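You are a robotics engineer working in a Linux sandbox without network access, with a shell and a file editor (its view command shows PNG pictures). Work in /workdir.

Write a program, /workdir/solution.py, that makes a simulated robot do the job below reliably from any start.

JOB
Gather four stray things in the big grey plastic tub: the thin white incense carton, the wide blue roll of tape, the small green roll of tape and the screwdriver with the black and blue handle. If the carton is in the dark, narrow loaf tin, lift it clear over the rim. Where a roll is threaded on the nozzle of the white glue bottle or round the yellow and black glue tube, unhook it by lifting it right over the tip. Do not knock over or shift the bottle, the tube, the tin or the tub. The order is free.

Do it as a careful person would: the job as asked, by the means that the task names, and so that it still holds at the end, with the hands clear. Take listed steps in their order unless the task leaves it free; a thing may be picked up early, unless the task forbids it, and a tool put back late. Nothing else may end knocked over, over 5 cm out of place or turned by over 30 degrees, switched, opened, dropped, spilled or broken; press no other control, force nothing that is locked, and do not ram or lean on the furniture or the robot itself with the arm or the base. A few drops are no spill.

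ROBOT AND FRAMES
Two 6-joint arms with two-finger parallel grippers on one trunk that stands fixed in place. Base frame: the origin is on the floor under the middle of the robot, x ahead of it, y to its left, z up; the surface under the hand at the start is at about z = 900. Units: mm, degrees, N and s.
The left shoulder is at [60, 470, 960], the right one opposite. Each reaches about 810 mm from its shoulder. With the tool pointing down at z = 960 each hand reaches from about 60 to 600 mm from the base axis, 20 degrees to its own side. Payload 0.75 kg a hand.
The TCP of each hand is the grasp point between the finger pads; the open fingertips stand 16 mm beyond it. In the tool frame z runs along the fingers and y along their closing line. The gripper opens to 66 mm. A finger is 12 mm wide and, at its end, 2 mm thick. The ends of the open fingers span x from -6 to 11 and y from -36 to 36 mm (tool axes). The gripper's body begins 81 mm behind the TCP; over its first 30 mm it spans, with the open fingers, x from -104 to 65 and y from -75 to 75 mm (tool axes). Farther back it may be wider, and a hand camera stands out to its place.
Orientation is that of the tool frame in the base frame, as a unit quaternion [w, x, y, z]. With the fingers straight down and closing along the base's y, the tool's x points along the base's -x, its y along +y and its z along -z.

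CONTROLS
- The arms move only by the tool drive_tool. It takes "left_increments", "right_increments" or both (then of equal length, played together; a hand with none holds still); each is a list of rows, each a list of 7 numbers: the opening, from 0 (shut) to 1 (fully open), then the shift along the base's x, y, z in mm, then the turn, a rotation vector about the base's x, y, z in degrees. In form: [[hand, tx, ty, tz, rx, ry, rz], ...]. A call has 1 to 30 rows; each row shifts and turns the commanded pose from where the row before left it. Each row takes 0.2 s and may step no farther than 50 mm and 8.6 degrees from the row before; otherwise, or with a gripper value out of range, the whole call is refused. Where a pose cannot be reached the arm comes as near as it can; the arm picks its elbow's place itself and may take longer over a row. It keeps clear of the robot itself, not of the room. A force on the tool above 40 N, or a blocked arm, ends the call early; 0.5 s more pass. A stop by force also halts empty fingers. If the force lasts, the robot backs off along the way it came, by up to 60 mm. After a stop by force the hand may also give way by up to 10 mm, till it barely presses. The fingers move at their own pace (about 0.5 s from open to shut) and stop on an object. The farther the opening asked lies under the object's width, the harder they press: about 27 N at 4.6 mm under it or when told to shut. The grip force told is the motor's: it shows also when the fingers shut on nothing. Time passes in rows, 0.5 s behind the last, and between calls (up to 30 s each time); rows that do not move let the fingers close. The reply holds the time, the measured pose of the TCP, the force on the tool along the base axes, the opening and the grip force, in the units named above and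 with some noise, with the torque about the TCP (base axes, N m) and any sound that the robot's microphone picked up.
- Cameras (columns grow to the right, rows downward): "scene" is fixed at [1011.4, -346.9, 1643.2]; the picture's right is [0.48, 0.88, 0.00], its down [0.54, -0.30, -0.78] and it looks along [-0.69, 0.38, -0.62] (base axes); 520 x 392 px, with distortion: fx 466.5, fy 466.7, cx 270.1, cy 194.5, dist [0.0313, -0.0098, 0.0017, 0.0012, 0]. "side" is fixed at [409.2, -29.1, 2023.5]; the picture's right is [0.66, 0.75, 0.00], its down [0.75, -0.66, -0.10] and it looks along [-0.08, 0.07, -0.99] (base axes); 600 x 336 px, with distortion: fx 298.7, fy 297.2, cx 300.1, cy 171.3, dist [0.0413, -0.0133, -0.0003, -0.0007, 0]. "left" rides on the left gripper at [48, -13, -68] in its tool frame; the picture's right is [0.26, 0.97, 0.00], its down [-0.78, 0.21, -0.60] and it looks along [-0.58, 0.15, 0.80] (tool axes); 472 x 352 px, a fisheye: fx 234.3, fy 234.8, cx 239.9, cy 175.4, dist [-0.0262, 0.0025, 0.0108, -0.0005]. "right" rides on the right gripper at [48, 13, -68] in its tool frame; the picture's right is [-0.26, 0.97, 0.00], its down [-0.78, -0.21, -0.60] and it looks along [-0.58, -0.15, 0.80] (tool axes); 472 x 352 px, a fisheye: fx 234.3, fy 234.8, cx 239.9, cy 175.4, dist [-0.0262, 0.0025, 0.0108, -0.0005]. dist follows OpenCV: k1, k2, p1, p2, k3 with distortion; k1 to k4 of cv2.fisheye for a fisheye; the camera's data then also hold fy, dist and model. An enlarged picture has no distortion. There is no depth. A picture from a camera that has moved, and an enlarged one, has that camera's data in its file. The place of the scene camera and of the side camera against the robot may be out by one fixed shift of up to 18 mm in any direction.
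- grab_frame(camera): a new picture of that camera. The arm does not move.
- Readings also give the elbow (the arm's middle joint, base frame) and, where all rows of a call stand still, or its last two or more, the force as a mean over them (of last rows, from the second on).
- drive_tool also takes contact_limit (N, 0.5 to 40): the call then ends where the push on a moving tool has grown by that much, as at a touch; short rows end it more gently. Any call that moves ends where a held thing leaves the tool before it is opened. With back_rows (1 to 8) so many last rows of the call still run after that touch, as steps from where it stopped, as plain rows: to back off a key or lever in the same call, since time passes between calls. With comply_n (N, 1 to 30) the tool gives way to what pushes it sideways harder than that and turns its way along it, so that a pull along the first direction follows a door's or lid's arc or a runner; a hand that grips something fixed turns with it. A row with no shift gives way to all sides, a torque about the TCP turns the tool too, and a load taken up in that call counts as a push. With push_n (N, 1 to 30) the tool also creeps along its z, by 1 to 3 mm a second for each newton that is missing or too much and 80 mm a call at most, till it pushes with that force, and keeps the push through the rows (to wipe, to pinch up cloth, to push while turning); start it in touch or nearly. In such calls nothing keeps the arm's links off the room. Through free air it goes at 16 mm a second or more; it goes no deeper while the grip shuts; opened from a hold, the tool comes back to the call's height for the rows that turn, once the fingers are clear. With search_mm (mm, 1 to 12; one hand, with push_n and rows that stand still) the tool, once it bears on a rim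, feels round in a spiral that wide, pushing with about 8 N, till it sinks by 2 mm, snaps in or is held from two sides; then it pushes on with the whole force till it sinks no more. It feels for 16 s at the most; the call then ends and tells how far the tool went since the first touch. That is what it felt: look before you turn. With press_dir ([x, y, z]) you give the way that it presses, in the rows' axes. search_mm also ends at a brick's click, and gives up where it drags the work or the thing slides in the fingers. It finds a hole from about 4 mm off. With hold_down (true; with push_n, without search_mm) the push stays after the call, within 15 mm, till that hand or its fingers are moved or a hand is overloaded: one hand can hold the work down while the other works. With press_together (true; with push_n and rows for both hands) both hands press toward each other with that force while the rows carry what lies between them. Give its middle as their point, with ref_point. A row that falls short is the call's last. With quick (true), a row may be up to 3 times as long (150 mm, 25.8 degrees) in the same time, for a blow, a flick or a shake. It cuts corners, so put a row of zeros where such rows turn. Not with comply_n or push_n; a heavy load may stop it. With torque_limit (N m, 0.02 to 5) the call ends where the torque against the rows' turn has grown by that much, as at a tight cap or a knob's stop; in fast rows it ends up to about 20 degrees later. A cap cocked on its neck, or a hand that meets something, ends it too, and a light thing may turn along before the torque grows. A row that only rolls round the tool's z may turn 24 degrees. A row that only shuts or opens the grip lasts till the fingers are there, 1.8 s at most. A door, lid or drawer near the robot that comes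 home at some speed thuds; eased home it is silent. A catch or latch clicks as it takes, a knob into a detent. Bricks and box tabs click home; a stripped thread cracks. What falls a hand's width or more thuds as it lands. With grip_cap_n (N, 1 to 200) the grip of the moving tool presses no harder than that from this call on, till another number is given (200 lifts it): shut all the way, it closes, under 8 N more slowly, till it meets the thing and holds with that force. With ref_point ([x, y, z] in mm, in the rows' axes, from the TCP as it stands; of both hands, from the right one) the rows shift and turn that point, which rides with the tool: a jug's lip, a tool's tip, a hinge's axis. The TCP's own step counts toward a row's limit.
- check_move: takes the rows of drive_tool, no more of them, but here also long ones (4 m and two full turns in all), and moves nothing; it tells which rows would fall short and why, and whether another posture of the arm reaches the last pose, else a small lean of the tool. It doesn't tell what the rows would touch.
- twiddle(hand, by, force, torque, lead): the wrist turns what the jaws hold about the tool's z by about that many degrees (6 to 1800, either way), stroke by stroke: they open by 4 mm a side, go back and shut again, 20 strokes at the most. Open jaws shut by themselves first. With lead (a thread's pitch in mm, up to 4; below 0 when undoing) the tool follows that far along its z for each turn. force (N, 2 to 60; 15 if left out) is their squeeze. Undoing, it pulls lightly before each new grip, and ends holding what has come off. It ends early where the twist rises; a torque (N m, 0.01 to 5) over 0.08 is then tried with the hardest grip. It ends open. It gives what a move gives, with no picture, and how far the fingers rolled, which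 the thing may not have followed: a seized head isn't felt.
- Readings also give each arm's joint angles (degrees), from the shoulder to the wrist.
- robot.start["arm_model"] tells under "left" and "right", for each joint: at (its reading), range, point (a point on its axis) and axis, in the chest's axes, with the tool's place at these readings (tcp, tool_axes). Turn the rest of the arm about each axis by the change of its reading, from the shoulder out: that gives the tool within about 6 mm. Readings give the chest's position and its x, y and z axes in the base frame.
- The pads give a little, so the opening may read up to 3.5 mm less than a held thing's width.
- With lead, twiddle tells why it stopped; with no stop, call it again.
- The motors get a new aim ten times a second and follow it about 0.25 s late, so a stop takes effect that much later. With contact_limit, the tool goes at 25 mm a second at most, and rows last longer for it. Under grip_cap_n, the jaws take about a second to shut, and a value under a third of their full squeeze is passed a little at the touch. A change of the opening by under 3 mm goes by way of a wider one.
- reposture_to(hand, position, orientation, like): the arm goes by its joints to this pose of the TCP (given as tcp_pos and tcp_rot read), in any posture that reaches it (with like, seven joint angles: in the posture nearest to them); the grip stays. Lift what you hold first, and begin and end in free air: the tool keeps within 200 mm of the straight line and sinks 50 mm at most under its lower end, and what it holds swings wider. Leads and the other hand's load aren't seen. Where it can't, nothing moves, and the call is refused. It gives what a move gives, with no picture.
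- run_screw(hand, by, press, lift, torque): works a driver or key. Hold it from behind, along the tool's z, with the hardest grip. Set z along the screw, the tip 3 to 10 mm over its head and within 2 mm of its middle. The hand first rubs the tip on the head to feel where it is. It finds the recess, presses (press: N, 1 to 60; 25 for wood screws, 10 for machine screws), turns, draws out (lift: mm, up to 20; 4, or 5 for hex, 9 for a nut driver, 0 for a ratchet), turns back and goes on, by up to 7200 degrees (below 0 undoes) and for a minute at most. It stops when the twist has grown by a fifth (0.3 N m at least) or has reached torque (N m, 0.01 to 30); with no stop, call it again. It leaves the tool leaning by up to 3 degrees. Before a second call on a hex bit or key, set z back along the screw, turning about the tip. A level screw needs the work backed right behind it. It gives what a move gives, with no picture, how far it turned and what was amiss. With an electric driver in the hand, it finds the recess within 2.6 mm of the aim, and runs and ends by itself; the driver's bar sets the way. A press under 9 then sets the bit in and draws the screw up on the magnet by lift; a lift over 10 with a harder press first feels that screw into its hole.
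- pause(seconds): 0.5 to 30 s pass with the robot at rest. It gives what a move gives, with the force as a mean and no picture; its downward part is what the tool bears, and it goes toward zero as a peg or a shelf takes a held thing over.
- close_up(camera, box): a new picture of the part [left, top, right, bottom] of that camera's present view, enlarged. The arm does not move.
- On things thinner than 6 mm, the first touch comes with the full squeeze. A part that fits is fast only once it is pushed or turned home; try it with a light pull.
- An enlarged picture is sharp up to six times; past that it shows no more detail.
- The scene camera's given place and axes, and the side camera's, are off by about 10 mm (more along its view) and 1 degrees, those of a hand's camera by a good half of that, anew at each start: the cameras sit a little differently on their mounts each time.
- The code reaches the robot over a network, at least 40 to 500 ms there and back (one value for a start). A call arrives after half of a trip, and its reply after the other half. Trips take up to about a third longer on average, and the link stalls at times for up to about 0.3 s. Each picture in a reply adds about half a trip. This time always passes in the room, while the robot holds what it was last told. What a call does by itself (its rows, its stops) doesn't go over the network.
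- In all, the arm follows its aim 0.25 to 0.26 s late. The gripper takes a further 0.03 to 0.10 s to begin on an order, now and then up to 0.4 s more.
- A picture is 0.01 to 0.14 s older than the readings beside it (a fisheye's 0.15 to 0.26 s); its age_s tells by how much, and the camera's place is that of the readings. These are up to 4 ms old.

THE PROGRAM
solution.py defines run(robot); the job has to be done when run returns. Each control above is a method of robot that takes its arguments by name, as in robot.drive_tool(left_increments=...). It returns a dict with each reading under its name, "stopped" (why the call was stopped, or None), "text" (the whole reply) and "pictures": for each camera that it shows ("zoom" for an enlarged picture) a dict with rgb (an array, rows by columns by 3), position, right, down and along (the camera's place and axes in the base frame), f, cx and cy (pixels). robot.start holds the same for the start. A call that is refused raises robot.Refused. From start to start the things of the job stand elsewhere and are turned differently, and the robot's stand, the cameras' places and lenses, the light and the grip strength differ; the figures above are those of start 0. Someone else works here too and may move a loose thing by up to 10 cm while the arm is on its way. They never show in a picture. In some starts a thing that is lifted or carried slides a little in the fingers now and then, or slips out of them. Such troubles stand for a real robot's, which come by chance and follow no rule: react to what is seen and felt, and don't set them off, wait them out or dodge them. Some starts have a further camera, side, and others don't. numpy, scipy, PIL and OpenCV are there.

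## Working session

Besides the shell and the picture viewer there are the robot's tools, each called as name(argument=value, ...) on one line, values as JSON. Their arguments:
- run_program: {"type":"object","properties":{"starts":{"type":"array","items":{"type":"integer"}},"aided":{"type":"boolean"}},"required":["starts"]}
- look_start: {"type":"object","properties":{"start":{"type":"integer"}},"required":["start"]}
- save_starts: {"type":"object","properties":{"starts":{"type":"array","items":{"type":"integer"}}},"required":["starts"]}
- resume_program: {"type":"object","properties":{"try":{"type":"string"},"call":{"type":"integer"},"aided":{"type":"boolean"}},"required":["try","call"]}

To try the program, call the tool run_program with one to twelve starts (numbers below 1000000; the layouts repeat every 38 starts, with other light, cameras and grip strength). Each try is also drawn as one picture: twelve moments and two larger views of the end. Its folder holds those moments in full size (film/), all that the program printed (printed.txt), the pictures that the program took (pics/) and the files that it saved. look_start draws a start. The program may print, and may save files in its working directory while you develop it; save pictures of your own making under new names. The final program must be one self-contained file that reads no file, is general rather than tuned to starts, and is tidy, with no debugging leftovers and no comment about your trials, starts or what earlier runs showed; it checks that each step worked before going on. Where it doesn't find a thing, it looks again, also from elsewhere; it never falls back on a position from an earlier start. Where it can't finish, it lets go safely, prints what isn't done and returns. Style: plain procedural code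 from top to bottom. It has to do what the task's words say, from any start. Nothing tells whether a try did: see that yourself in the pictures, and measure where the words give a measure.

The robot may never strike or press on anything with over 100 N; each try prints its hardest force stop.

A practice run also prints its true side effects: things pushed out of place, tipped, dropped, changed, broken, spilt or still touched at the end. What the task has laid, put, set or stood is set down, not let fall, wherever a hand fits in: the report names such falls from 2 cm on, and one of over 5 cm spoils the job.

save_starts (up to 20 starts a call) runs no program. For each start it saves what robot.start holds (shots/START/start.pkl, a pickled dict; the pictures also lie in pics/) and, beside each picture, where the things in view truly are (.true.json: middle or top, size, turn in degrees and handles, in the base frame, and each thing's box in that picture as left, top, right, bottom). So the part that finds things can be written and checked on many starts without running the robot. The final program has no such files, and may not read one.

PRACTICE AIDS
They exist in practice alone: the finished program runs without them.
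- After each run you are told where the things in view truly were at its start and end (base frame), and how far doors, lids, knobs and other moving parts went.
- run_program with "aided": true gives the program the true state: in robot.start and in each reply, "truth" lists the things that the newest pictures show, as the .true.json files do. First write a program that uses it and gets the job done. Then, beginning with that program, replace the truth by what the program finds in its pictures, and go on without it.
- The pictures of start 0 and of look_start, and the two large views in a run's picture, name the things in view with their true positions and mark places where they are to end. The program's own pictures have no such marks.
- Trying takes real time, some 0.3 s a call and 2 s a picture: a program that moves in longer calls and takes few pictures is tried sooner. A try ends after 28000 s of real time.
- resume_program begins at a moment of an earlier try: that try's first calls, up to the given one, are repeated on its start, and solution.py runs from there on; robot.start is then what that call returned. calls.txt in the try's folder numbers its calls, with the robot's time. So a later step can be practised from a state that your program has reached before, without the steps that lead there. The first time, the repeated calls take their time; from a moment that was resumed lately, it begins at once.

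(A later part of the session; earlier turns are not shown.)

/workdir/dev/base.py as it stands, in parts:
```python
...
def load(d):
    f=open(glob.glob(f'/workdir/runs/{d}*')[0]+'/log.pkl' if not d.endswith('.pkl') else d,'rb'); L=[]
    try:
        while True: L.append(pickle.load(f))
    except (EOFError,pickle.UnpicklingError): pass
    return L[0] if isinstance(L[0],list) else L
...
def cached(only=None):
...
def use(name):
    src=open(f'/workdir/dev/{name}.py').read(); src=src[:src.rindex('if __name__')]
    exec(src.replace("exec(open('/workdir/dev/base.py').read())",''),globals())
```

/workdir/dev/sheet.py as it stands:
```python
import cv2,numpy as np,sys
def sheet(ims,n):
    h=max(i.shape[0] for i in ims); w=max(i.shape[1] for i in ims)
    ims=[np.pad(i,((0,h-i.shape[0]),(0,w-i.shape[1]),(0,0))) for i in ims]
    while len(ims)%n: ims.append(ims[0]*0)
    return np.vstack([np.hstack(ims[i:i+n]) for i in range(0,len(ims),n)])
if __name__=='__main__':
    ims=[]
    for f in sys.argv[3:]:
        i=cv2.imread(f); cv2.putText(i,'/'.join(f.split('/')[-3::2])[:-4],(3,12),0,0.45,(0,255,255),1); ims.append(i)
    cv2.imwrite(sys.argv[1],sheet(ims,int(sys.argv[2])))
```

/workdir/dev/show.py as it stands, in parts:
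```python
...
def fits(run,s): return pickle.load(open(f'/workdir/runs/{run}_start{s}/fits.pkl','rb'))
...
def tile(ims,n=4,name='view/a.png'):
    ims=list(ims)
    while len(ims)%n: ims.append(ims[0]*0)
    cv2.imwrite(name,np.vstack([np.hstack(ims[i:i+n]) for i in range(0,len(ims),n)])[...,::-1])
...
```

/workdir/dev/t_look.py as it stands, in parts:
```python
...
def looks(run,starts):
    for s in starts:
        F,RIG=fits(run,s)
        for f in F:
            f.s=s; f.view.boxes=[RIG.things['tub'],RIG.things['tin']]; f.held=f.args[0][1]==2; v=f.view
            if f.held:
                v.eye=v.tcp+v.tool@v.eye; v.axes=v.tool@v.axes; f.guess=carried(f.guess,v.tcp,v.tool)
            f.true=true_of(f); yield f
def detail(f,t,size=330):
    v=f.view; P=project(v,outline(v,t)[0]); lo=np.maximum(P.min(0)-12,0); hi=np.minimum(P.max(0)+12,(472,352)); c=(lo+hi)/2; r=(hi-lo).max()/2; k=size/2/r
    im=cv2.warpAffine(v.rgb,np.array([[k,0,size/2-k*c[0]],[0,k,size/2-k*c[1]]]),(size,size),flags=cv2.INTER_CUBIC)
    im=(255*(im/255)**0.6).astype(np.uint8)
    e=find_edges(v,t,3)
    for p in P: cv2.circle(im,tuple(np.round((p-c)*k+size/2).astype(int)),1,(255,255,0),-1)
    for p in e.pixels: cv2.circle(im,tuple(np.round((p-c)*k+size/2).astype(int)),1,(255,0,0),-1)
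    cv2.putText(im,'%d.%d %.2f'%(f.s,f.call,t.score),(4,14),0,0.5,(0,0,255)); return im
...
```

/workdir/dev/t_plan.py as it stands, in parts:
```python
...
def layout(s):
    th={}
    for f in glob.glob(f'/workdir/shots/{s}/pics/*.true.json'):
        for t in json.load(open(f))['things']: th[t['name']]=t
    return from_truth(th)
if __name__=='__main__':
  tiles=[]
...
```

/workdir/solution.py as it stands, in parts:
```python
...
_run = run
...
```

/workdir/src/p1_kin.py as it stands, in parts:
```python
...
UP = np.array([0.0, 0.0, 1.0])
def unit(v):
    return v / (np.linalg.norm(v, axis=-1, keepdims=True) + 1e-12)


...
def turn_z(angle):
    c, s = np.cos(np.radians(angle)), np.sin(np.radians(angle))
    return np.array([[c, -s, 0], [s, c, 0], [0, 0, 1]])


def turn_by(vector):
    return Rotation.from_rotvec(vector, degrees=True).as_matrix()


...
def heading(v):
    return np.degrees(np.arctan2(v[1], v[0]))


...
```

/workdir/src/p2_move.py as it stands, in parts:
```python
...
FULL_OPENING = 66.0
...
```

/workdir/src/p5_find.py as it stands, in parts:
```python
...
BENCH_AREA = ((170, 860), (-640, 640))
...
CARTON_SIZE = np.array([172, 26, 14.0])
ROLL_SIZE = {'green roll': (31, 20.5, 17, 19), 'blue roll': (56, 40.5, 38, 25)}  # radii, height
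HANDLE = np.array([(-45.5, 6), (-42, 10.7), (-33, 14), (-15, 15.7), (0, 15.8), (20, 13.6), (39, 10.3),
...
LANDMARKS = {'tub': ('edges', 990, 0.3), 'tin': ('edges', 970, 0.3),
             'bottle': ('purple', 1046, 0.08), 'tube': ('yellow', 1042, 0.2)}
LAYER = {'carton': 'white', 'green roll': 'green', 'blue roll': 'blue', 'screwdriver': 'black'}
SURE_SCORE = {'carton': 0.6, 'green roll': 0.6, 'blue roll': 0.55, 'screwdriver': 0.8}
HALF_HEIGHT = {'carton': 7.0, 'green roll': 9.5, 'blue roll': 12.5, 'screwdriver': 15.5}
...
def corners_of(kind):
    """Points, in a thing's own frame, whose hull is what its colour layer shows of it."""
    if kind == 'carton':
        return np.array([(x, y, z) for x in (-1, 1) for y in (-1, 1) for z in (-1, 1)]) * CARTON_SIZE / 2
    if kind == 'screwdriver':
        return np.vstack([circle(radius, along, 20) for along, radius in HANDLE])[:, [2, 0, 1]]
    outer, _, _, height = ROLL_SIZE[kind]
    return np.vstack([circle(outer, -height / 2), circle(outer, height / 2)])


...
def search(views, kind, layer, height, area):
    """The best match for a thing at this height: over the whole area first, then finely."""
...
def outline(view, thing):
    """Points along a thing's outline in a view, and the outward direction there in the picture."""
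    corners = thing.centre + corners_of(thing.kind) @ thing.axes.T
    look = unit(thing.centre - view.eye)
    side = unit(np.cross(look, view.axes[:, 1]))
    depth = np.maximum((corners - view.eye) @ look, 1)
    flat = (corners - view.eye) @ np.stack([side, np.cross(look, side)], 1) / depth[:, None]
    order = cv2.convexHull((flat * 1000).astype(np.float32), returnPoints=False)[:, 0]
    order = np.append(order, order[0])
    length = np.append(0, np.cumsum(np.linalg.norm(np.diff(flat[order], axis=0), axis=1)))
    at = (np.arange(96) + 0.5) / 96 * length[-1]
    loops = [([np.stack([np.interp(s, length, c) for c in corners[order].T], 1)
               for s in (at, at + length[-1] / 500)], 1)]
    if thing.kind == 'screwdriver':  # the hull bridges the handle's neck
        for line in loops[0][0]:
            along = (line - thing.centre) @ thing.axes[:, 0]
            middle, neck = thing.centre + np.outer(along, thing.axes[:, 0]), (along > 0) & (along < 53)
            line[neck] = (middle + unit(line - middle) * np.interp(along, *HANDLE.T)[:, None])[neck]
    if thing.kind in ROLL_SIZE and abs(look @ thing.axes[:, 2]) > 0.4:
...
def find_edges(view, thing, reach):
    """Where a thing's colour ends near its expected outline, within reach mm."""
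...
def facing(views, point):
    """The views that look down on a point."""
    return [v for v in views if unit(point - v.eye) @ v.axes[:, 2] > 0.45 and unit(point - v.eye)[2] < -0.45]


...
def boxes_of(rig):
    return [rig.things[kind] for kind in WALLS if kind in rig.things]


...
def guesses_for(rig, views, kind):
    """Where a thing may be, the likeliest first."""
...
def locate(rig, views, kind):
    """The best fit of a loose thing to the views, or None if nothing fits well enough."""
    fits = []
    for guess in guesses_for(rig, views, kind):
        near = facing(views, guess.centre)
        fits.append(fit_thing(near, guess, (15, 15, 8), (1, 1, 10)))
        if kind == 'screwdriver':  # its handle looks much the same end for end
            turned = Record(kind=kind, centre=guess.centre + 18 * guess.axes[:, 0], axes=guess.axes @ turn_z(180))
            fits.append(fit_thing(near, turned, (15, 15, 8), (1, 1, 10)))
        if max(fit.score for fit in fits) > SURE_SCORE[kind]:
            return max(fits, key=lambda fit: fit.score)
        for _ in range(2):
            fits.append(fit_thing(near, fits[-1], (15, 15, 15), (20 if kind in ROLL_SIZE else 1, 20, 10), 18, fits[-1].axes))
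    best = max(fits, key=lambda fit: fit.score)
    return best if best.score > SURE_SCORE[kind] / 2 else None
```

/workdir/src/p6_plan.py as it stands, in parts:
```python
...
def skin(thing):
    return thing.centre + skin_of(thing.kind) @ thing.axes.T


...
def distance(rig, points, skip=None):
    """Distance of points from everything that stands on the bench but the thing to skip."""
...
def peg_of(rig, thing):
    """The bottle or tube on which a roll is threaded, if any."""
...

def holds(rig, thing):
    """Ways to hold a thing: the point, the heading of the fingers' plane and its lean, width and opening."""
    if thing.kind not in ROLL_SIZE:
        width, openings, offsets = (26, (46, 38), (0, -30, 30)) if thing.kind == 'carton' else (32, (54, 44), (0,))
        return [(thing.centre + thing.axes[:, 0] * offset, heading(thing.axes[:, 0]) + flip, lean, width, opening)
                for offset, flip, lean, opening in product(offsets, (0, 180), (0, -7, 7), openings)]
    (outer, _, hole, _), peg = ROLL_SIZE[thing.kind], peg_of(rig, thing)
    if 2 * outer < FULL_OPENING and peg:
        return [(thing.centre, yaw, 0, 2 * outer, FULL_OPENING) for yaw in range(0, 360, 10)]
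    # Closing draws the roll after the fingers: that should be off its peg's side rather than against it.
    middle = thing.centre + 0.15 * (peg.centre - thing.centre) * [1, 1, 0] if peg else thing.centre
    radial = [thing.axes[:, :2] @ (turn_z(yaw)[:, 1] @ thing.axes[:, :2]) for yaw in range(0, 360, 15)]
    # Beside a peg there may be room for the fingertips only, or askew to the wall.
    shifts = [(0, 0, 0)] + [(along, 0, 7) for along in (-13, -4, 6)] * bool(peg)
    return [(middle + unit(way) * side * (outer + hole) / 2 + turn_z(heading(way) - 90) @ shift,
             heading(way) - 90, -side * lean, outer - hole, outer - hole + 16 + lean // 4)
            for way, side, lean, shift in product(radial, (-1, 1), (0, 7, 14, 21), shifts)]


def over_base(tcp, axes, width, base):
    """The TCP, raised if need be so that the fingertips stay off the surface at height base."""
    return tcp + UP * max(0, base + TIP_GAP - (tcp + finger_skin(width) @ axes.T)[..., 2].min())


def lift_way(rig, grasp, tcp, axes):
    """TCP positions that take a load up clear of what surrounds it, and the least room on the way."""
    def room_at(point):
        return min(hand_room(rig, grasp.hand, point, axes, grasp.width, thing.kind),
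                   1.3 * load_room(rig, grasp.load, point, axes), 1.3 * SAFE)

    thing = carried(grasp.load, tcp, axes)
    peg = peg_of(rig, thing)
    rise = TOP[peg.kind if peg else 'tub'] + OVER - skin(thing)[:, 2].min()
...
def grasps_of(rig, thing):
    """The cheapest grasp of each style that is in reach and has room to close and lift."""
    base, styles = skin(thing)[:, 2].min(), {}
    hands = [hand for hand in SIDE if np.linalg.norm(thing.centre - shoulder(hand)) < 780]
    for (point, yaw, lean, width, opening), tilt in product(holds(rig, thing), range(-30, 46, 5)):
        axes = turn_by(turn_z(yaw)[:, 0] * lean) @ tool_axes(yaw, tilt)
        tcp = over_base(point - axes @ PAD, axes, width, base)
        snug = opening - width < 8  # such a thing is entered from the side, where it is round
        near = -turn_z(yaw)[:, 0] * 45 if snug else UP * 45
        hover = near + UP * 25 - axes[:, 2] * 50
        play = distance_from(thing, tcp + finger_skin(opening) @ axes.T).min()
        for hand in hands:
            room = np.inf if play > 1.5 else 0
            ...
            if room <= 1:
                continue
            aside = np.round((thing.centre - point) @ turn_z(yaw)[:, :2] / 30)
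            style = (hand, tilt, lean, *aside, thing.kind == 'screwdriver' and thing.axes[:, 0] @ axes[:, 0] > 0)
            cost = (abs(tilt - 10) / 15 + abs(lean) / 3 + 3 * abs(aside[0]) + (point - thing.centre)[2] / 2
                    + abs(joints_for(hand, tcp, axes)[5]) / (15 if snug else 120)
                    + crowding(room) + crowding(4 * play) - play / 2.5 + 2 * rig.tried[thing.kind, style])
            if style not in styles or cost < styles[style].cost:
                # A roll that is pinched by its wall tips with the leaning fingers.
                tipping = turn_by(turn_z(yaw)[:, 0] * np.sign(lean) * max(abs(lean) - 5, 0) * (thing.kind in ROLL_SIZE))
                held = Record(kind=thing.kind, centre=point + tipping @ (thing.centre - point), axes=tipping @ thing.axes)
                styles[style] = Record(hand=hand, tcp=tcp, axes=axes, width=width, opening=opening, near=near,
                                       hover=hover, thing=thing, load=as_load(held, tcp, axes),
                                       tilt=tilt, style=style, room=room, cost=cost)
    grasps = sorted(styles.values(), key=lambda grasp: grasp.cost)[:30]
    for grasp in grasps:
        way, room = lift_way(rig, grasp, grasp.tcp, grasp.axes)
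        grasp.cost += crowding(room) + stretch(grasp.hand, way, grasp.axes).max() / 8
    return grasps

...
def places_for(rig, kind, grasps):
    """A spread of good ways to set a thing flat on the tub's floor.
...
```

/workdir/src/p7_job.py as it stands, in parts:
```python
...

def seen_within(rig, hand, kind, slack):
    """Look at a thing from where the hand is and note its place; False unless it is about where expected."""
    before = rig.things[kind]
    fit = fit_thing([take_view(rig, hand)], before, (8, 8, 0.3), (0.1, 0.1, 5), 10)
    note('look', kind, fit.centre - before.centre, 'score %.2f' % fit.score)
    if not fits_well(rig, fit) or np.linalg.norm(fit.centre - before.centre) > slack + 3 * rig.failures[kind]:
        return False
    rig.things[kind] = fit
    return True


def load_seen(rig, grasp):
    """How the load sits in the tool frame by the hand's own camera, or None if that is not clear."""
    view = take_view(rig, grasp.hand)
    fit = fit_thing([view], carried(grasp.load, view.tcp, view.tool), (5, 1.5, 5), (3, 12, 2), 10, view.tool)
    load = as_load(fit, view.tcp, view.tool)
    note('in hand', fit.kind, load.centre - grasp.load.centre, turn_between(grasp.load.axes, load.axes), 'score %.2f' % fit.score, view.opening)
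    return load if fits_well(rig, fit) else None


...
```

```bash
cd /workdir && cat > dev/t_ring.py <<'E'
exec(open('/workdir/dev/base.py').read()); use('t_plan')
OFF=[(-11,4),(3,12),(-18,-6),(12,15),(-14,16),(0,21),(-21,0),(20,0),(10,13),(0,-20)]
if __name__=='__main__':
  src=open('src/p6_plan.py').read()
  if os.environ.get('A'): exec(src.replace('(-13, -4, 6)',os.environ['A']))
  for s in map(int,sys.argv[1:]):
    out=[]; t0=time.time()
    for o in OFF:
        rig=Record(things=layout(s),tried=Counter()); b=rig.things['blue roll']; b.centre[:2]=rig.things['tube'].centre[:2]+o
        if distance(rig,skin(b),'blue roll').min()<-1: out.append('     (clash)     '); continue
        G=grasps_of(rig,b)
        if not G: out.append('     --none--    '); continue
        g=min(G,key=lambda g:g.cost); P=places_for(rig,'blue roll',G)
        if P: g=min(P,key=lambda p:p.cost).grasp
        out.append('%4.0f t%2d%+3d %2.0f/%2.0f%s'%(heading(-g.axes[:,0]),g.tilt,g.style[2],g.room,lift_way(rig,g,g.tcp,g.axes)[1],' ' if P else '!'))
    print('%2d'%s,'|'.join(out),'%.0fs'%(time.time()-t0),flush=True)
E
export OMP_NUM_THREADS=1 OPENBLAS_NUM_THREADS=1
(A='(0,)' timeout 560 python dev/t_ring.py 8 17 14 20 3 > /tmp/r8.txt 2>&1 &  A='(-6,3)' timeout 560 python dev/t_ring.py 8 17 14 20 3 > /tmp/r17.txt 2>&1; wait); cat /tmp/r8.txt; echo; cat /tmp/r17.txt
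```

```text
 8   51 t40 -7 11/18 |  59 t35-21  8/15 |  50 t35 -7 13/17 |     --none--    |  51 t40 -7 12/18 |  56 t40-14  6/17 |  45 t35 +0 12/16 |  -9 t-25+14  3/ 9 |  59 t35-21  2/14 | 116 t40-14 14/16  86s
17  -40 t35+14  9/12 |     (clash)     |  65 t35 -7 14/14 |     (clash)     |     (clash)     |     (clash)     |  60 t35 +0 11/13 |  -7 t-30+14  4/ 8 |     (clash)     | 115 t35-14 12/13  51s
14   56 t40-14 15/17 |  59 t35-21  8/15 |  50 t35 -7 13/17 |  90 t45 +0  2/17 |  45 t40 +0 10/18 |  56 t40-14  6/17 |  45 t35 +0 12/16 |  90 t45 +0 12/16 |  59 t35-21  2/14 |  64 t40+14 14/16  75s
20   56 t40-14 15/17 |  59 t35-21  8/15 |  50 t35 -7 13/17 |     --none--    |  45 t40 +0 10/18 |  56 t40-14  6/17 |  45 t35 +0 12/16 |  -6 t-25+21  2/ 9 |  59 t35-21  2/14 | 116 t40-14 14/16  65s
 3   51 t40 -7 11/18 |  59 t35-21  8/15 |  50 t35 -7 13/17 |     --none--    |  51 t40 -7 12/18 |  56 t40-14  6/17 |  45 t35 +0 12/16 |     --none--    |  59 t35-21  2/14 | 116 t40-14 14/16  79s

 8   51 t40 -7 11/18 |  59 t35-21  8/15 |  50 t35 -7 13/17 |  59 t35-21  5/15 |  51 t40 -7 12/18 |  56 t40-14 10/18 |  45 t35 +0 12/16 |  54 t40 +7  6/15 |  59 t35-21  7/15 | 116 t40-14 14/16  113s
17   45 t40 +0 10/13 |     (clash)     |  65 t35 -7 14/14 |     (clash)     |     (clash)     |     (clash)     |  60 t35 +0 11/13 |  75 t40 +0  7/12 |     (clash)     | 115 t35-14 12/13  60s
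14   56 t40-14 15/17 |  56 t40-14  9/18 |  50 t35 -7 13/17 |  59 t35-21  5/15 |  45 t40 +0 14/18 |  56 t40-14 10/18 |  45 t35 +0 12/16 |  90 t40 +0 12/17 |  59 t35-21  7/15 |  64 t40+14 14/16  90s
20   56 t40-14 15/17 |  56 t40-14  9/18 |  50 t35 -7 13/17 |  59 t35-21  5/15 |  45 t40 +0 14/18 |  56 t40-14 10/18 |  45 t35 +0 12/16 |  39 t40 +7  6/12 |  59 t35-21  7/15 | 116 t40-14 14/16  100s
 3   51 t40 -7 11/18 |  59 t35-21  8/15 |  50 t35 -7 13/17 |  59 t35-21  5/15 |  51 t40 -7 12/18 |  56 t40-14 10/18 |  45 t35 +0 12/16 |  39 t40 +7  6/12 |  59 t35-21  7/15 | 116 t40-14 14/16  123s
```

```bash
cd /workdir && python - <<'E'
f='src/p6_plan.py'; s=open(f).read()
old=s[s.index("def holds(rig, thing):"):s.index("def over_base(")]
new='''def holds(rig, thing):
    """Ways to hold a thing.

    Each has the point, the heading of the fingers' plane and its lean, the width there,
    the opening to come with, and how the thing will lie when the fingers have closed.
    """
    if thing.kind not in ROLL_SIZE:
        width, openings, offsets = (26, (46, 38), (0, -30, 30)) if thing.kind == 'carton' else (32, (54, 44), (0,))
        for offset, flip, lean, opening in product(offsets, (0, 180), (0, -7, 7), openings):
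            yield thing.centre + thing.axes[:, 0] * offset, heading(thing.axes[:, 0]) + flip, lean, width, opening, thing
        return
    (outer, _, hole, _), peg = ROLL_SIZE[thing.kind], peg_of(rig, thing)
    if 2 * outer < FULL_OPENING and peg:
        yield from ((thing.centre, yaw, 0, 2 * outer, FULL_OPENING, thing) for yaw in range(0, 360, 10))
        return
    # A roll that is pinched by its wall is drawn after the fingers, best off its peg's side,
    # and tips as they lean.  Beside a peg there may be room only for the fingertips, or askew.
    off_peg = (thing.centre - peg.centre) * [1, 1, 0] if peg else np.zeros(3)
    shifts = [(0, 0)] + [(-13, 7), (-4, 7), (6, 7)] * bool(peg)
    for turn, side, lean, (skew, rise) in product(range(0, 360, 15), (-1, 1), (0, 7, 14, 21), shifts):
        across = unit(thing.axes[:, :2] @ (turn_z(turn)[:, 1] @ thing.axes[:, :2]))
        along, spoke = unit(np.cross(across, UP)), across * side * (outer + hole) / 2
        if skew and np.linalg.norm(0.85 * off_peg + skew * along) > hole - 19:
            continue
        point = thing.centre - 0.15 * off_peg + spoke + skew * along + rise * UP
        tipping = turn_by(along * -side * max(lean - 5, 0))
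        held = Record(kind=thing.kind, centre=point - tipping @ (spoke + skew * along / 2 + rise * UP),
                      axes=tipping @ thing.axes)
        yield point, heading(along), -side * lean, outer - hole, outer - hole + 16 + lean // 4, held


'''
s=s.replace(old,new)
s=s.replace("for (point, yaw, lean, width, opening), tilt in product(holds","for (point, yaw, lean, width, opening, held), tilt in product(holds")
a=s.index("                # A roll that is pinched by its wall tips"); b=s.index("                styles[style] = Record")
s=s[:a]+s[b:]
open(f,'w').write(s)
E
export OMP_NUM_THREADS=1 OPENBLAS_NUM_THREADS=1
(timeout 560 python dev/t_ring.py 8 17 14 > /tmp/r8.txt 2>&1 &  timeout 560 python dev/t_ring.py 20 3 9 > /tmp/r17.txt 2>&1; wait); cat /tmp/r8.txt; echo; cat /tmp/r17.txt
```

```text
 8   51 t40 -7 11/18 |  57 t30-21 12/16 |  50 t35 -7 13/18 |  59 t35-21  8/16 |  51 t40 -7 12/18 |  56 t40-14  9/17 |  45 t35 +0 12/17 |  60 t40 +0  4/12 |  59 t35-21  5/14 | 116 t40-14 14/17  122s
17   45 t40 +0  8/14 |     (clash)     |  60 t35 +0 10/14 |     (clash)     |     (clash)     |     (clash)     |  60 t35 +0 11/14 |  43 t40+21 11/12 |     (clash)     |  49 t40+14 14/12  63s
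14   56 t40-14 15/18 |  57 t30-21 12/16 |  50 t35 -7 13/18 |  58 t40+21  7/17 |  45 t40 +0 12/18 |  56 t40-14  9/17 |  45 t35 +0 12/17 |  83 t45 +7 10/18 |  58 t40+21  8/18 |  64 t40+14 14/17  93s

20   56 t40-14 15/18 |  57 t30-21 12/16 |  50 t35 -7 13/18 |  59 t35-21  8/16 |  45 t40 +0 12/18 |  56 t40-14  9/17 |  45 t35 +0 12/17 |  28 t40+21 11/14 |  59 t35-21  5/14 | 116 t40-14 14/17  120s
 3   51 t40 -7 11/18 |  57 t30-21 12/16 |  50 t35 -7 13/18 |  59 t35-21  8/16 |  51 t40 -7 12/18 |  56 t40-14  9/17 |  45 t35 +0 12/17 |  60 t40 +0  4/12 |  59 t35-21  5/14 | 116 t40-14 14/17  100s
 9   55 t35-14 12/18 |  57 t30-21 12/16 |  50 t35 -7 13/18 |  59 t35-21  8/16 |  45 t40 +0 12/18 |  57 t30-21 14/15 |  45 t35 +0 12/17 |  53 t45 +7 10/15 |  59 t35-21  5/14 |  50 t35+14 13/14  101s
```

```bash
cd /workdir && cat > dev/replay.py <<'E'
# replay.py run start: feeds the logged replies to a saved program and keeps its one-picture fits and its later surveys
import sys,pickle,os,copy
run_,s=sys.argv[1:3]
exec(open(f'/workdir/dev/sol_{run_}.py').read())
f=open(f'/workdir/runs/{run_}_start{s}/log.pkl','rb'); L=[]
try:
    while True: L.append(pickle.load(f))
except (EOFError,pickle.UnpicklingError): pass
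L=L[0] if isinstance(L[0],list) else L
class Rep:
    class Refused(Exception): pass
    start=L[0][2]; i=0
    def __getattr__(s,name):
        def call(**kw):
            s.i+=1; assert L[s.i][0]==name,(s.i,name); return L[s.i][2]
        return call
R=Rep(); F=[]; S=[]; _fit=fit_thing; _find=find_things
def bare(v):
    v=Record(**v.__dict__); v.layers={}; v.__dict__.pop('marks',0); v.__dict__.pop('rays',0); return v
def fit_thing(views,guess,*a):
    t=_fit(views,guess,*a)
    if len(views)==1 and sys._getframe(1).f_code.co_name in('seen_within','load_seen'):
        F.append(Record(call=R.i,view=bare(views[0]),guess=guess,fit=t,args=a,truth=L[R.i][2].get('truth'),held=sys._getframe(1).f_code.co_name=='load_seen',things=dict(RIG.things)))
    return t
def find_things(rig,views,held=None):
    before=copy.deepcopy(rig.things); r=_find(rig,views,held)
    if rig.surveys>1 and len(S)<3:
        T={t['name']:t for e in L[R.i-45:R.i+1] if not isinstance(e[2],str) for t in e[2].get('truth') or []}
        S.append(Record(call=R.i,views=[bare(v) for v in views],before=before,after=copy.deepcopy(rig.things),lost=set(rig.lost),truth=T,held=held))
    return r
_new=new_rig
def new_rig(robot):
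    global RIG
    RIG=_new(robot); return RIG
os.chdir('/tmp')
note=lambda *a:None
try: _run(R)
except (AssertionError,IndexError) as e: print('replay ended',repr(e))
RIG.robot=None; RIG.views=[]
pickle.dump((F,RIG),open(f'/workdir/runs/{run_}_start{s}/fits.pkl','wb'))
pickle.dump(S,open(f'/workdir/runs/{run_}_start{s}/surveys.pkl','wb'))
print(s,len(F),len(S))
E
ls -la runs/011_start*/log.pkl; df -h /workdir | tail -1
export OMP_NUM_THREADS=1 OPENBLAS_NUM_THREADS=1
( for s in 3 5 11; do timeout 280 python dev/replay.py 011 $s; done ) > /tmp/a.txt 2>&1 &
( for s in 16 20 21; do timeout 280 python dev/replay.py 011 $s; done ) > /tmp/b.txt 2>&1 ; wait; cat /tmp/a.txt /tmp/b.txt
```

```text
-rw-r--r-- 1 agent agent  98429077 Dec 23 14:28 runs/011_start11/log.pkl
-rw-r--r-- 1 agent agent  46976731 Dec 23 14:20 runs/011_start16/log.pkl
-rw-r--r-- 1 agent agent  64585657 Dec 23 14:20 runs/011_start20/log.pkl
-rw-r--r-- 1 agent agent  46932813 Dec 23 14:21 runs/011_start21/log.pkl
-rw-r--r-- 1 agent agent  46940041 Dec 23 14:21 runs/011_start3/log.pkl
-rw-r--r-- 1 agent agent 127630942 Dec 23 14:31 runs/011_start5/log.pkl
/dev/vda        252G  4.9G   77G   6% /
blue roll: set down in the tub
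screwdriver: set down in the tub
carton: set down in the tub
green roll: set down in the tub
All four things are in the tub.
3 24 1
blue roll: set down in the tub
screwdriver: set down in the tub
carton: set down in the tub
green roll: set down in the tub
carton: there is no room to take it
carton: there is no room to take it
carton: there is no room to take it
carton: there is no room to take it
carton: there is no room to take it
Not done: not in the tub: carton
5 24 3
blue roll: set down in the tub
screwdriver: set down in the tub
carton: it is not in the fingers as meant
carton: it is not in the fingers as meant
carton: it is not seen where it was set down
green roll: set down in the tub
All four things are in the tub.
11 30 3
blue roll: set down in the tub
screwdriver: set down in the tub
carton: set down in the tub
green roll: set down in the tub
All four things are in the tub.
16 24 1
blue roll: it is not where it was
blue roll: set down in the tub
screwdriver: set down in the tub
carton: set down in the tub
green roll: set down in the tub
All four things are in the tub.
20 27 2
blue roll: set down in the tub
screwdriver: set down in the tub
carton: set down in the tub
green roll: set down in the tub
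All four things are in the tub.
21 24 1
```

```bash
cd /workdir && cat > dev/t_surv.py <<'E'
exec(open('/workdir/dev/base.py').read()); use('t_look')
def surveys(run,starts):
    for s in starts:
        for i,S in enumerate(pickle.load(open(f'/workdir/runs/{run}_start{s}/surveys.pkl','rb'))):
            S.s=s; S.i=i
            for v in S.views: v.boxes=[S.after['tub'],S.after['tin']]
            yield S
if __name__=='__main__':
    for S in surveys('011',[5]):
        if S.i: break
        c=S.before['carton']; V=facing(S.views,c.centre); t=fit_thing(V,c,(15,15,8),(1,1,10))
        print(c.centre,t.centre,t.score,S.truth['incense box']['centre'],heading(t.axes[:,0]),S.truth['incense box']['yaw'])
        ims=[]
        for v in V:
            e=find_edges(v,t,3)
            if len(e.shown)>20: 
                f=Record(view=v,s=S.s,call=len(e.shown)); t.score=len(e.close)/len(e.shown); ims.append(detail(f,t,300))
        tile(ims[:15],5)
E
python dev/t_surv.py
```

```text
[415.46  25.12 911.  ] [415.88  26.01 917.96] 0.257951916863124 [419.0, 26.0, 911.0] -11.914028973445978 -102.0
```

View /workdir/view/a.png

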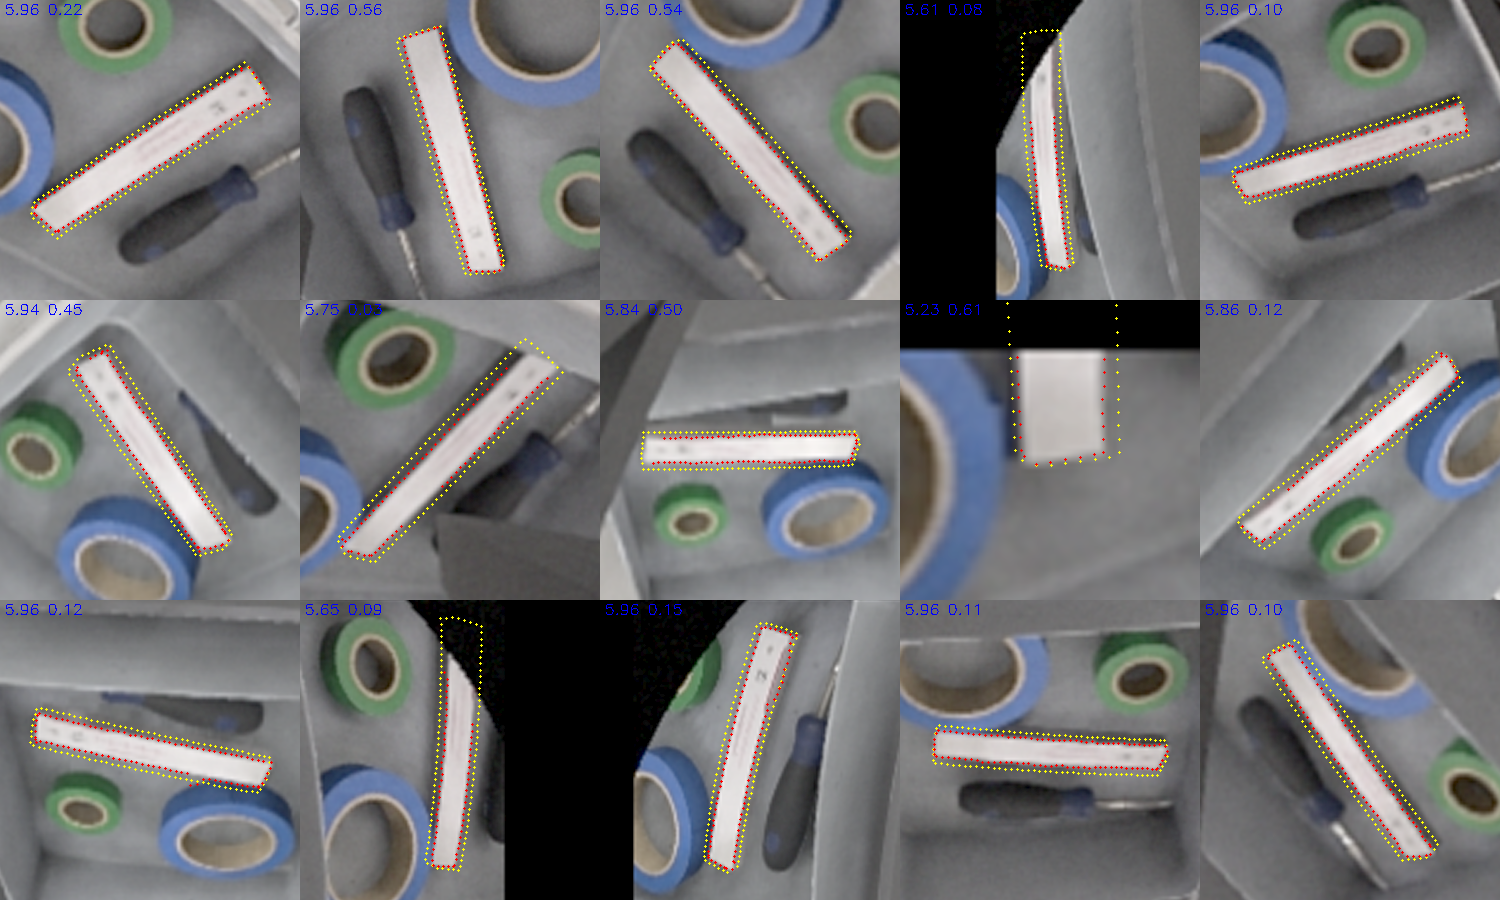

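```bash
cd /workdir && cat > /tmp/a.py <<'E'
exec(open('/workdir/dev/base.py').read()); use('t_look')
ims=[]
for s in (11,5,3):
    F,RIG=fits('011',s)
    for f in F:
        if f.guess.kind=='carton':
            f.s=s; ims.append(detail(f,f.fit,250))
print(len(ims)); tile(ims[:24],6)
E
python /tmp/a.py
```

```text
24
```

View /workdir/view/a.png

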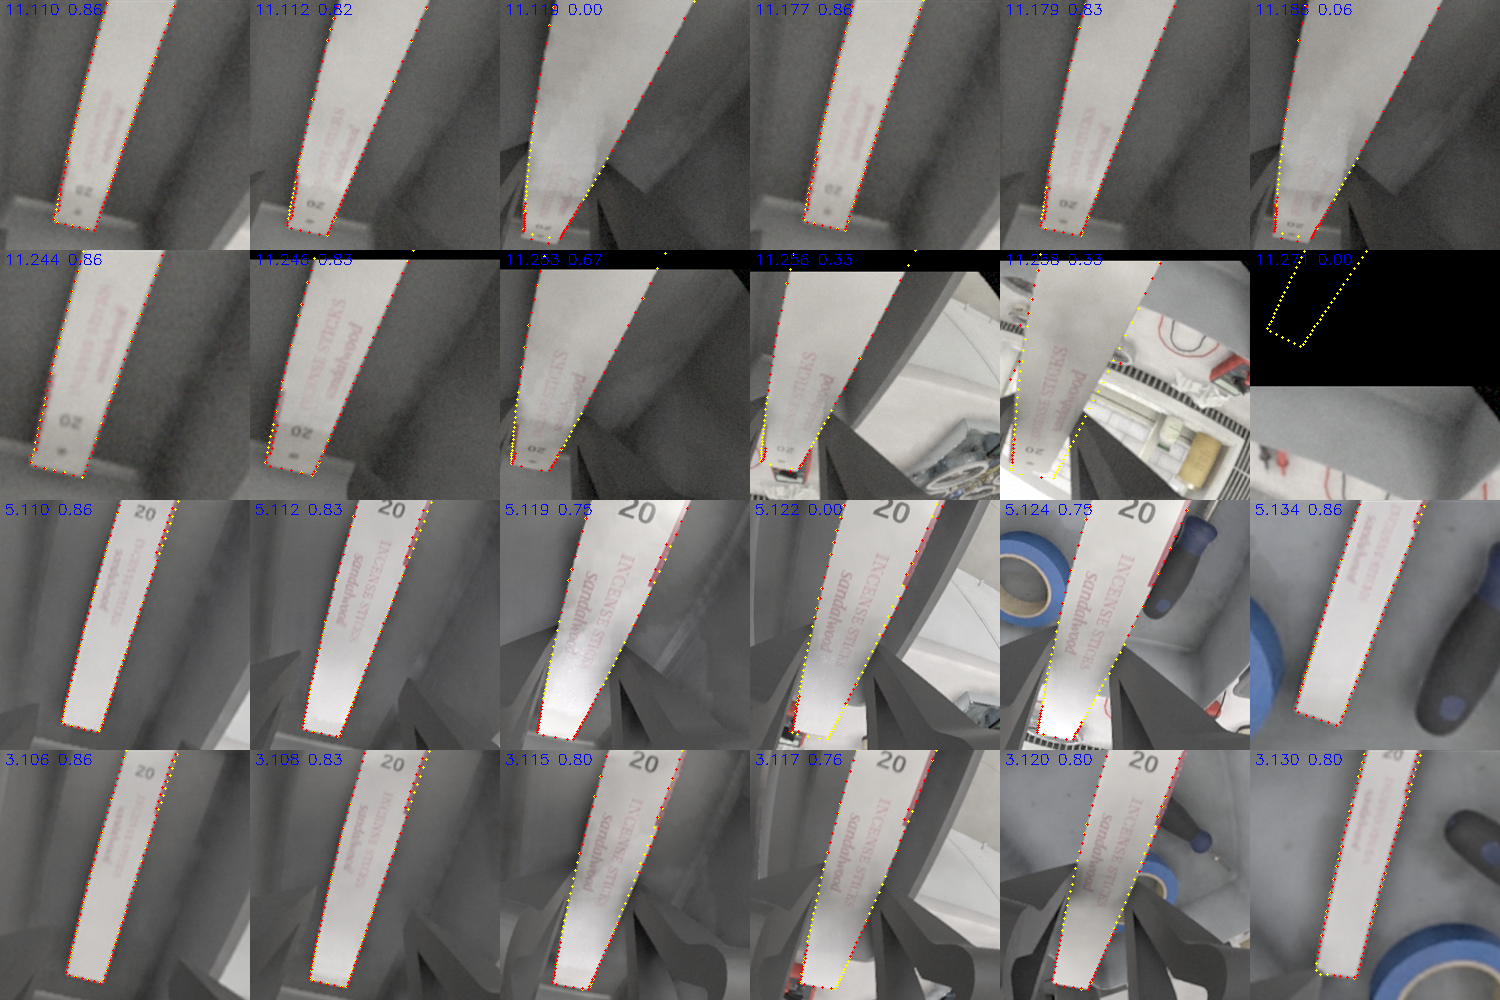

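```bash
cd /workdir && python - <<'E'
f='src/p5_find.py'; s=open(f).read()
s=s.replace('''        return np.array([(x, y, z) for x in (-1, 1) for y in (-1, 1) for z in (-1, 1)]) * CARTON_SIZE / 2
''','''        return np.array([(x, y, 1) for x in (-1, 1) for y in (-1, 1)]) * CARTON_SIZE / 2  # its sides are in shade
''')
s=s.replace('''    length = np.append(0, np.cumsum(np.linalg.norm(np.diff(flat[order], axis=0), axis=1)))
''','''    sides = np.linalg.norm(np.diff(flat[order], axis=0), axis=1)
    length = np.append(0, np.cumsum(np.ones_like(sides) if thing.kind == 'carton' else sides))
''')
open(f,'w').write(s)
E
cat > /tmp/a.py <<'E'
exec(open('/workdir/dev/base.py').read()); use('t_surv')
for S in surveys('011',[3,5,11,16,20,21]):
    rig=Record(things=dict(S.before)); out=[]
    for k in ('carton','screwdriver','blue roll','green roll'):
        t=locate(rig,S.views,k); T=S.truth.get(NAME[k])
        out.append('%s %.2f %s'%(k[:2],t.score,off(t,T).round()) if t else 'LOST')
    rig.things.pop('carton'); W=[]
    for g in guesses_for(rig,S.views,'carton'):
        t=fit_thing(facing(S.views,g.centre),g,(15,15,8),(1,1,10)); t2=fit_thing(facing(S.views,g.centre),t,(15,15,15),(1,20,10),18,t.axes)
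        W.append('%.2f%s'%(max(t.score,t2.score),'*' if np.linalg.norm(off(t,S.truth['incense box'])[:2])<15 else ''))
    print(S.s,S.i,*out,'|',*W,flush=True)
E
cat > /tmp/b.py <<'E'
exec(open('/workdir/dev/base.py').read()); use('t_surv')
for n,rig in cached():
    for k in ('tub','tin'): rig.things[k]=search(rig.views,k,'edges',LANDMARKS[k][1],BENCH_AREA)
    for v in rig.views: v.boxes=boxes_of(rig)
    t=locate(rig,rig.views,'carton'); print(n,'%.2f'%t.score,off(t,rig.truth['incense box']).round(),end=' | ',flush=True)
E
export OMP_NUM_THREADS=1 OPENBLAS_NUM_THREADS=1
timeout 500 python /tmp/a.py > /tmp/a.txt 2>&1 & timeout 500 python /tmp/b.py > /tmp/b.txt 2>&1; wait; cat /tmp/a.txt /tmp/b.txt
```

```text
Traceback (most recent call last):
  File "/tmp/a.py", line 1, in <module>
    exec(open('/workdir/dev/base.py').read()); use('t_surv')
                                               ~~~^^^^^^^^^^
  File "<string>", line 47, in use
  File "<string>", line 1
    ; use('t_look')
    ^
SyntaxError: invalid syntax
Traceback (most recent call last):
  File "/tmp/b.py", line 1, in <module>
    exec(open('/workdir/dev/base.py').read()); use('t_surv')
                                               ~~~^^^^^^^^^^
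  File "<string>", line 47, in use
  File "<string>", line 1
    ; use('t_look')
    ^
SyntaxError: invalid syntax
```

```bash
cd /workdir && sed -i "s|exec(src.replace(\"exec(open('/workdir/dev/base.py').read())\",''),globals())|exec(src.replace(\"exec(open('/workdir/dev/base.py').read())\",'pass'),globals())|" dev/base.py
export OMP_NUM_THREADS=1 OPENBLAS_NUM_THREADS=1
timeout 500 python /tmp/a.py > /tmp/a.txt 2>&1 & timeout 500 python /tmp/b.py > /tmp/b.txt 2>&1; wait; cat /tmp/a.txt /tmp/b.txt
```

```text
3 0 ca 1.00 [ 7. -2. -2.] sc 0.89 [ 7. -5. -0.] bl 0.93 [ 5. -2.  2.] gr 0.89 [ 7. -3.  1.] | 1.00* 1.00* 1.00* 0.11 0.18 0.09 0.15 0.07 0.15
5 0 ca 0.99 [-3. -0.  0.] sc 0.94 [-6.  1.  1.] bl 0.89 [-3.  1.  2.] gr 0.93 [-3.  0.  1.] | 0.99* 0.99* 0.14 0.04 0.08 0.05 0.47 0.05 0.05
5 1 ca 0.98 [-3. -0.  0.] sc 0.90 [-6.  0.  1.] bl 0.91 [-3.  0.  2.] gr 0.93 [-3.  0.  1.] | 0.98* 0.98* 0.14 0.05 0.07 0.05 0.13 0.09 0.17
5 2 ca 1.00 [-3. -0.  0.] sc 0.92 [-6.  1.  1.] bl 0.90 [-3.  1.  2.] gr 0.92 [-4.  0.  1.] | 1.00* 1.00* 0.27 0.07 0.09 0.07 0.08 0.11 0.11
11 0 ca 0.97 [ 0.  2. -1.] sc 0.89 [ 0.  0. -0.] bl 0.97 [0. 2. 2.] gr 0.84 [1. 3. 1.] | 0.97* 0.03 0.97* 0.97* 0.12 0.97* 0.23 0.23 0.14
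11 1 ca 0.99 [-0.  2. -2.] sc 0.91 [-0. -0.  0.] bl 0.95 [0. 2. 2.] gr 0.84 [1. 3. 0.] | 0.99* 0.04 0.99* 0.99* 0.15 0.99* 0.45 0.20 0.08
11 2 ca 0.98 [ 1.  2. -0.] sc 0.78 [ 0. -0. -0.] bl 0.97 [0. 2. 3.] gr 0.84 [1. 3. 0.] | 0.98* 0.98* 0.98* 0.07 0.03 0.18 0.31 0.20 0.16
16 0 ca 0.99 [-3.  3. -1.] sc 0.82 [-0.  1. -1.] bl 0.91 [-0.  2.  1.] gr 0.85 [-3.  3.  1.] | 0.99* 0.99* 0.99* 0.17 0.12 0.14 0.22 0.17 0.17
20 0 ca 0.99 [-2.  0. -2.] sc 1.00 [-0.  3.  1.] bl 0.85 [0. 1. 1.] gr 0.83 [0. 1. 1.] | 0.99* 0.02 0.99* 0.99* 0.08 0.99* 0.32 0.14 0.11
20 1 ca 0.99 [-1.  1. -1.] sc 0.87 [ 1. -1. -0.] bl 0.94 [-1.  1.  1.] gr 0.83 [-2.  1.  1.] | 0.99* 0.99* 0.99* 0.53 0.12 0.99* 0.52 0.14 0.14
21 0 ca 0.99 [ 1.  1. -1.] sc 0.80 [ 2. -2. -1.] bl 0.85 [ 2. -0.  1.] gr 0.94 [1. 1. 2.] | 0.99* 0.99* 0.99* 0.99* 0.99* 0.17 0.11 0.06 0.16
0 0.94 [-1.  1.  4.] | 1 1.00 [-2.  3. -1.] | 2 1.00 [ 1. -2.  0.] | 3 0.99 [10.  0.  3.] | 4 1.00 [-1.  3. -1.] | 5 0.95 [-3. -1.  2.] | 6 1.00 [8. 3. 2.] | 7 0.97 [ 1. -6. -1.] | 9 0.96 [-0. -2. -3.] | 10 0.99 [-3.  0.  3.] | 11 0.98 [-1.  3.  2.] | 12 0.99 [-1.  1.  1.] | 13 0.99 [0. 4. 0.] | 16 0.97 [-3.  3.  3.] | 17 0.98 [5. 4. 4.] | 18 0.99 [-1.  3.  1.] | 22 0.94 [-1.  2.  3.] | 25 1.00 [ 4. -0.  2.] | 28 1.00 [ 3. -3.  1.] | 34 1.00 [ 5. -1.  2.] | 37 0.99 [-1.  0.  1.] | 
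```

```bash
cd /workdir && sed -i "s/SURE_SCORE = {'carton': 0.6,/SURE_SCORE = {'carton': 0.9,/; s|return best if best.score > SURE_SCORE\[kind\] / 2 else None|return best if best.score > SURE_SCORE[kind] - 0.3 else None|" src/p5_find.py && cat > /tmp/a.py <<'E'
exec(open('/workdir/dev/base.py').read()); use('t_look')
ims=[]
def all_looks():
    yield from looks('010',S10)
    for s in (3,5,11,16,20,21):
        for f in fits('011',s)[0]: f.s=s+100; yield f
R={}
for f in all_looks():
    if f.guess.kind=='carton':
        v=f.view
        a=((5, 1.5, 5), (3, 12, 2), 10, v.tool) if f.held else ((8, 8, 0.3), (0.1, 0.1, 5), 10)
        t=fit_thing([v],f.guess,*a); d=(t.centre-f.guess.centre)@t.axes
        W=[]
        for x in (-30,-15,15,30):
            w=fit_thing([v],Record(kind='carton',centre=t.centre+t.axes[:,0]*x,axes=t.axes),*a)
            W.append('.' if np.linalg.norm(w.centre-t.centre)<4 else '%d'%min(9,w.score*10))
        R.setdefault(f.s,[]).append('%s%.2f(%d,%d,%d)%s'%('H' if f.held else '',t.score,*np.round(d),''.join(W)))
        if t.score<0.6: ims.append(detail(f,t,250))
for k,v in R.items(): print(k,*v)
print(len(ims)); tile(ims[:24],6)
E
python /tmp/a.py
```

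```text
0 0.89(2,0,0)0..2 0.85(1,1,0)0..2 H0.95(-1,0,0)0998 H0.95(0,1,1)4993 H0.37(-1,1,2)1323 0.61(6,0,0)...3
1 0.90(0,1,0)0..0 0.90(0,0,0)0..0 H0.88(0,1,-2)0750 H0.74(2,1,1)0575 H0.48(1,1,-1)5533 0.96(3,1,0)0..0
2 0.96(0,0,0)1..0 0.96(0,0,0)2..0 H0.96(0,0,-1)3990 H0.17(0,-1,0)2110 H0.37(1,0,-2)3132 0.93(2,-1,0)1..1
3 0.86(0,0,0)0..5 0.02(19,3,0)0..0
5 0.86(1,-1,0)0..6 0.88(0,0,0)0..0 H0.91(-1,1,0)0661 H0.64(0,1,0)0665 H0.50(-1,0,-6)5643 0.94(-2,0,0)0..0
6 0.93(0,0,0)0..4 0.93(0,0,0)0..1 H0.90(1,-1,-2)0760 H0.77(1,-1,-2)0664 H0.88(0,0,-5)0750 0.87(3,0,0)00.4
7 0.89(0,0,0)0..4 0.88(-1,0,0)0..0 H0.87(2,-1,-3)0760 H0.74(2,-1,-3)0673 H0.84(2,0,-3)0551 0.80(2,-2,0)0.12
9 0.96(-1,0,0)0..8 0.94(-2,0,0)0... H0.87(-1,1,-3)9964 H0.52(-1,0,-2)4432 H0.77(-1,1,-1)8864 0.93(-5,1,0)0..6
12 0.96(1,0,0)0..8 0.94(0,0,0)0..0 H0.90(1,1,-1)0785 H0.61(1,0,0)6664 H0.08(0,0,-1)0321 0.00(0,0,0)0000
13 0.95(-2,1,0)0..0 0.93(0,0,0)0..2 H0.84(0,-1,0)0983 H0.94(2,-1,-2)4882 H0.84(0,0,-3)4887 0.83(-4,0,0)0..3
16 0.90(-1,0,0)0..1 0.04(1,1,0)0088 H0.08(2,1,-4)0079 H0.44(1,1,-1)0054 H0.00(0,1,-3)0068 0.00(0,0,0)0078
25 0.96(0,0,0)00.0 0.00(0,0,0)0099 H0.08(1,-1,0)0088 H0.04(2,0,1)0022 H0.08(1,0,-2)0088 0.00(0,3,0)0005
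103 0.86(-1,2,0)0..4 0.88(0,0,0)0..1 H0.88(-2,0,-4)0761 H0.77(0,0,0)0672 H0.87(-1,1,-4)0752 0.94(1,1,0)0..0
105 0.88(1,0,0)0..6 0.88(0,0,0)0..1 H0.87(0,1,0)0771 H0.44(0,1,0)0445 H0.68(1,0,2)6775 0.92(-3,0,0)0..0
111 0.96(1,0,0)0..0 0.92(1,0,0)0..2 H0.77(-1,0,1)0987 0.96(1,0,0)0..0 0.90(0,0,0)0..1 H0.77(-1,0,-2)0984 0.96(1,0,0)0..4 0.84(1,0,0)0..7 H0.86(-1,0,-2)0983 H0.68(-1,0,-2)7750 H0.32(0,-1,-1)3312 0.00(0,0,0)0000
116 0.90(-1,1,0)0..2 0.90(-1,0,0)0..2 H0.87(-1,1,-3)0750 H0.76(0,1,-3)0660 H0.76(1,1,-2)0663 0.96(-1,0,0)0.00
120 0.88(-1,-1,0)0..1 0.90(-1,1,0)0..0 H0.90(1,0,-2)0660 H0.60(1,0,-2)0664 H0.80(-1,1,-5)0771 H0.88(0,-1,0)0643 0.98(1,0,0)0001
121 0.87(0,0,0)0..3 0.87(0,0,0)0... H0.78(-1,1,-3)0675 H0.45(0,-1,0)3443 H0.69(-1,0,-2)0665 0.96(0,0,0)0..0
24
```

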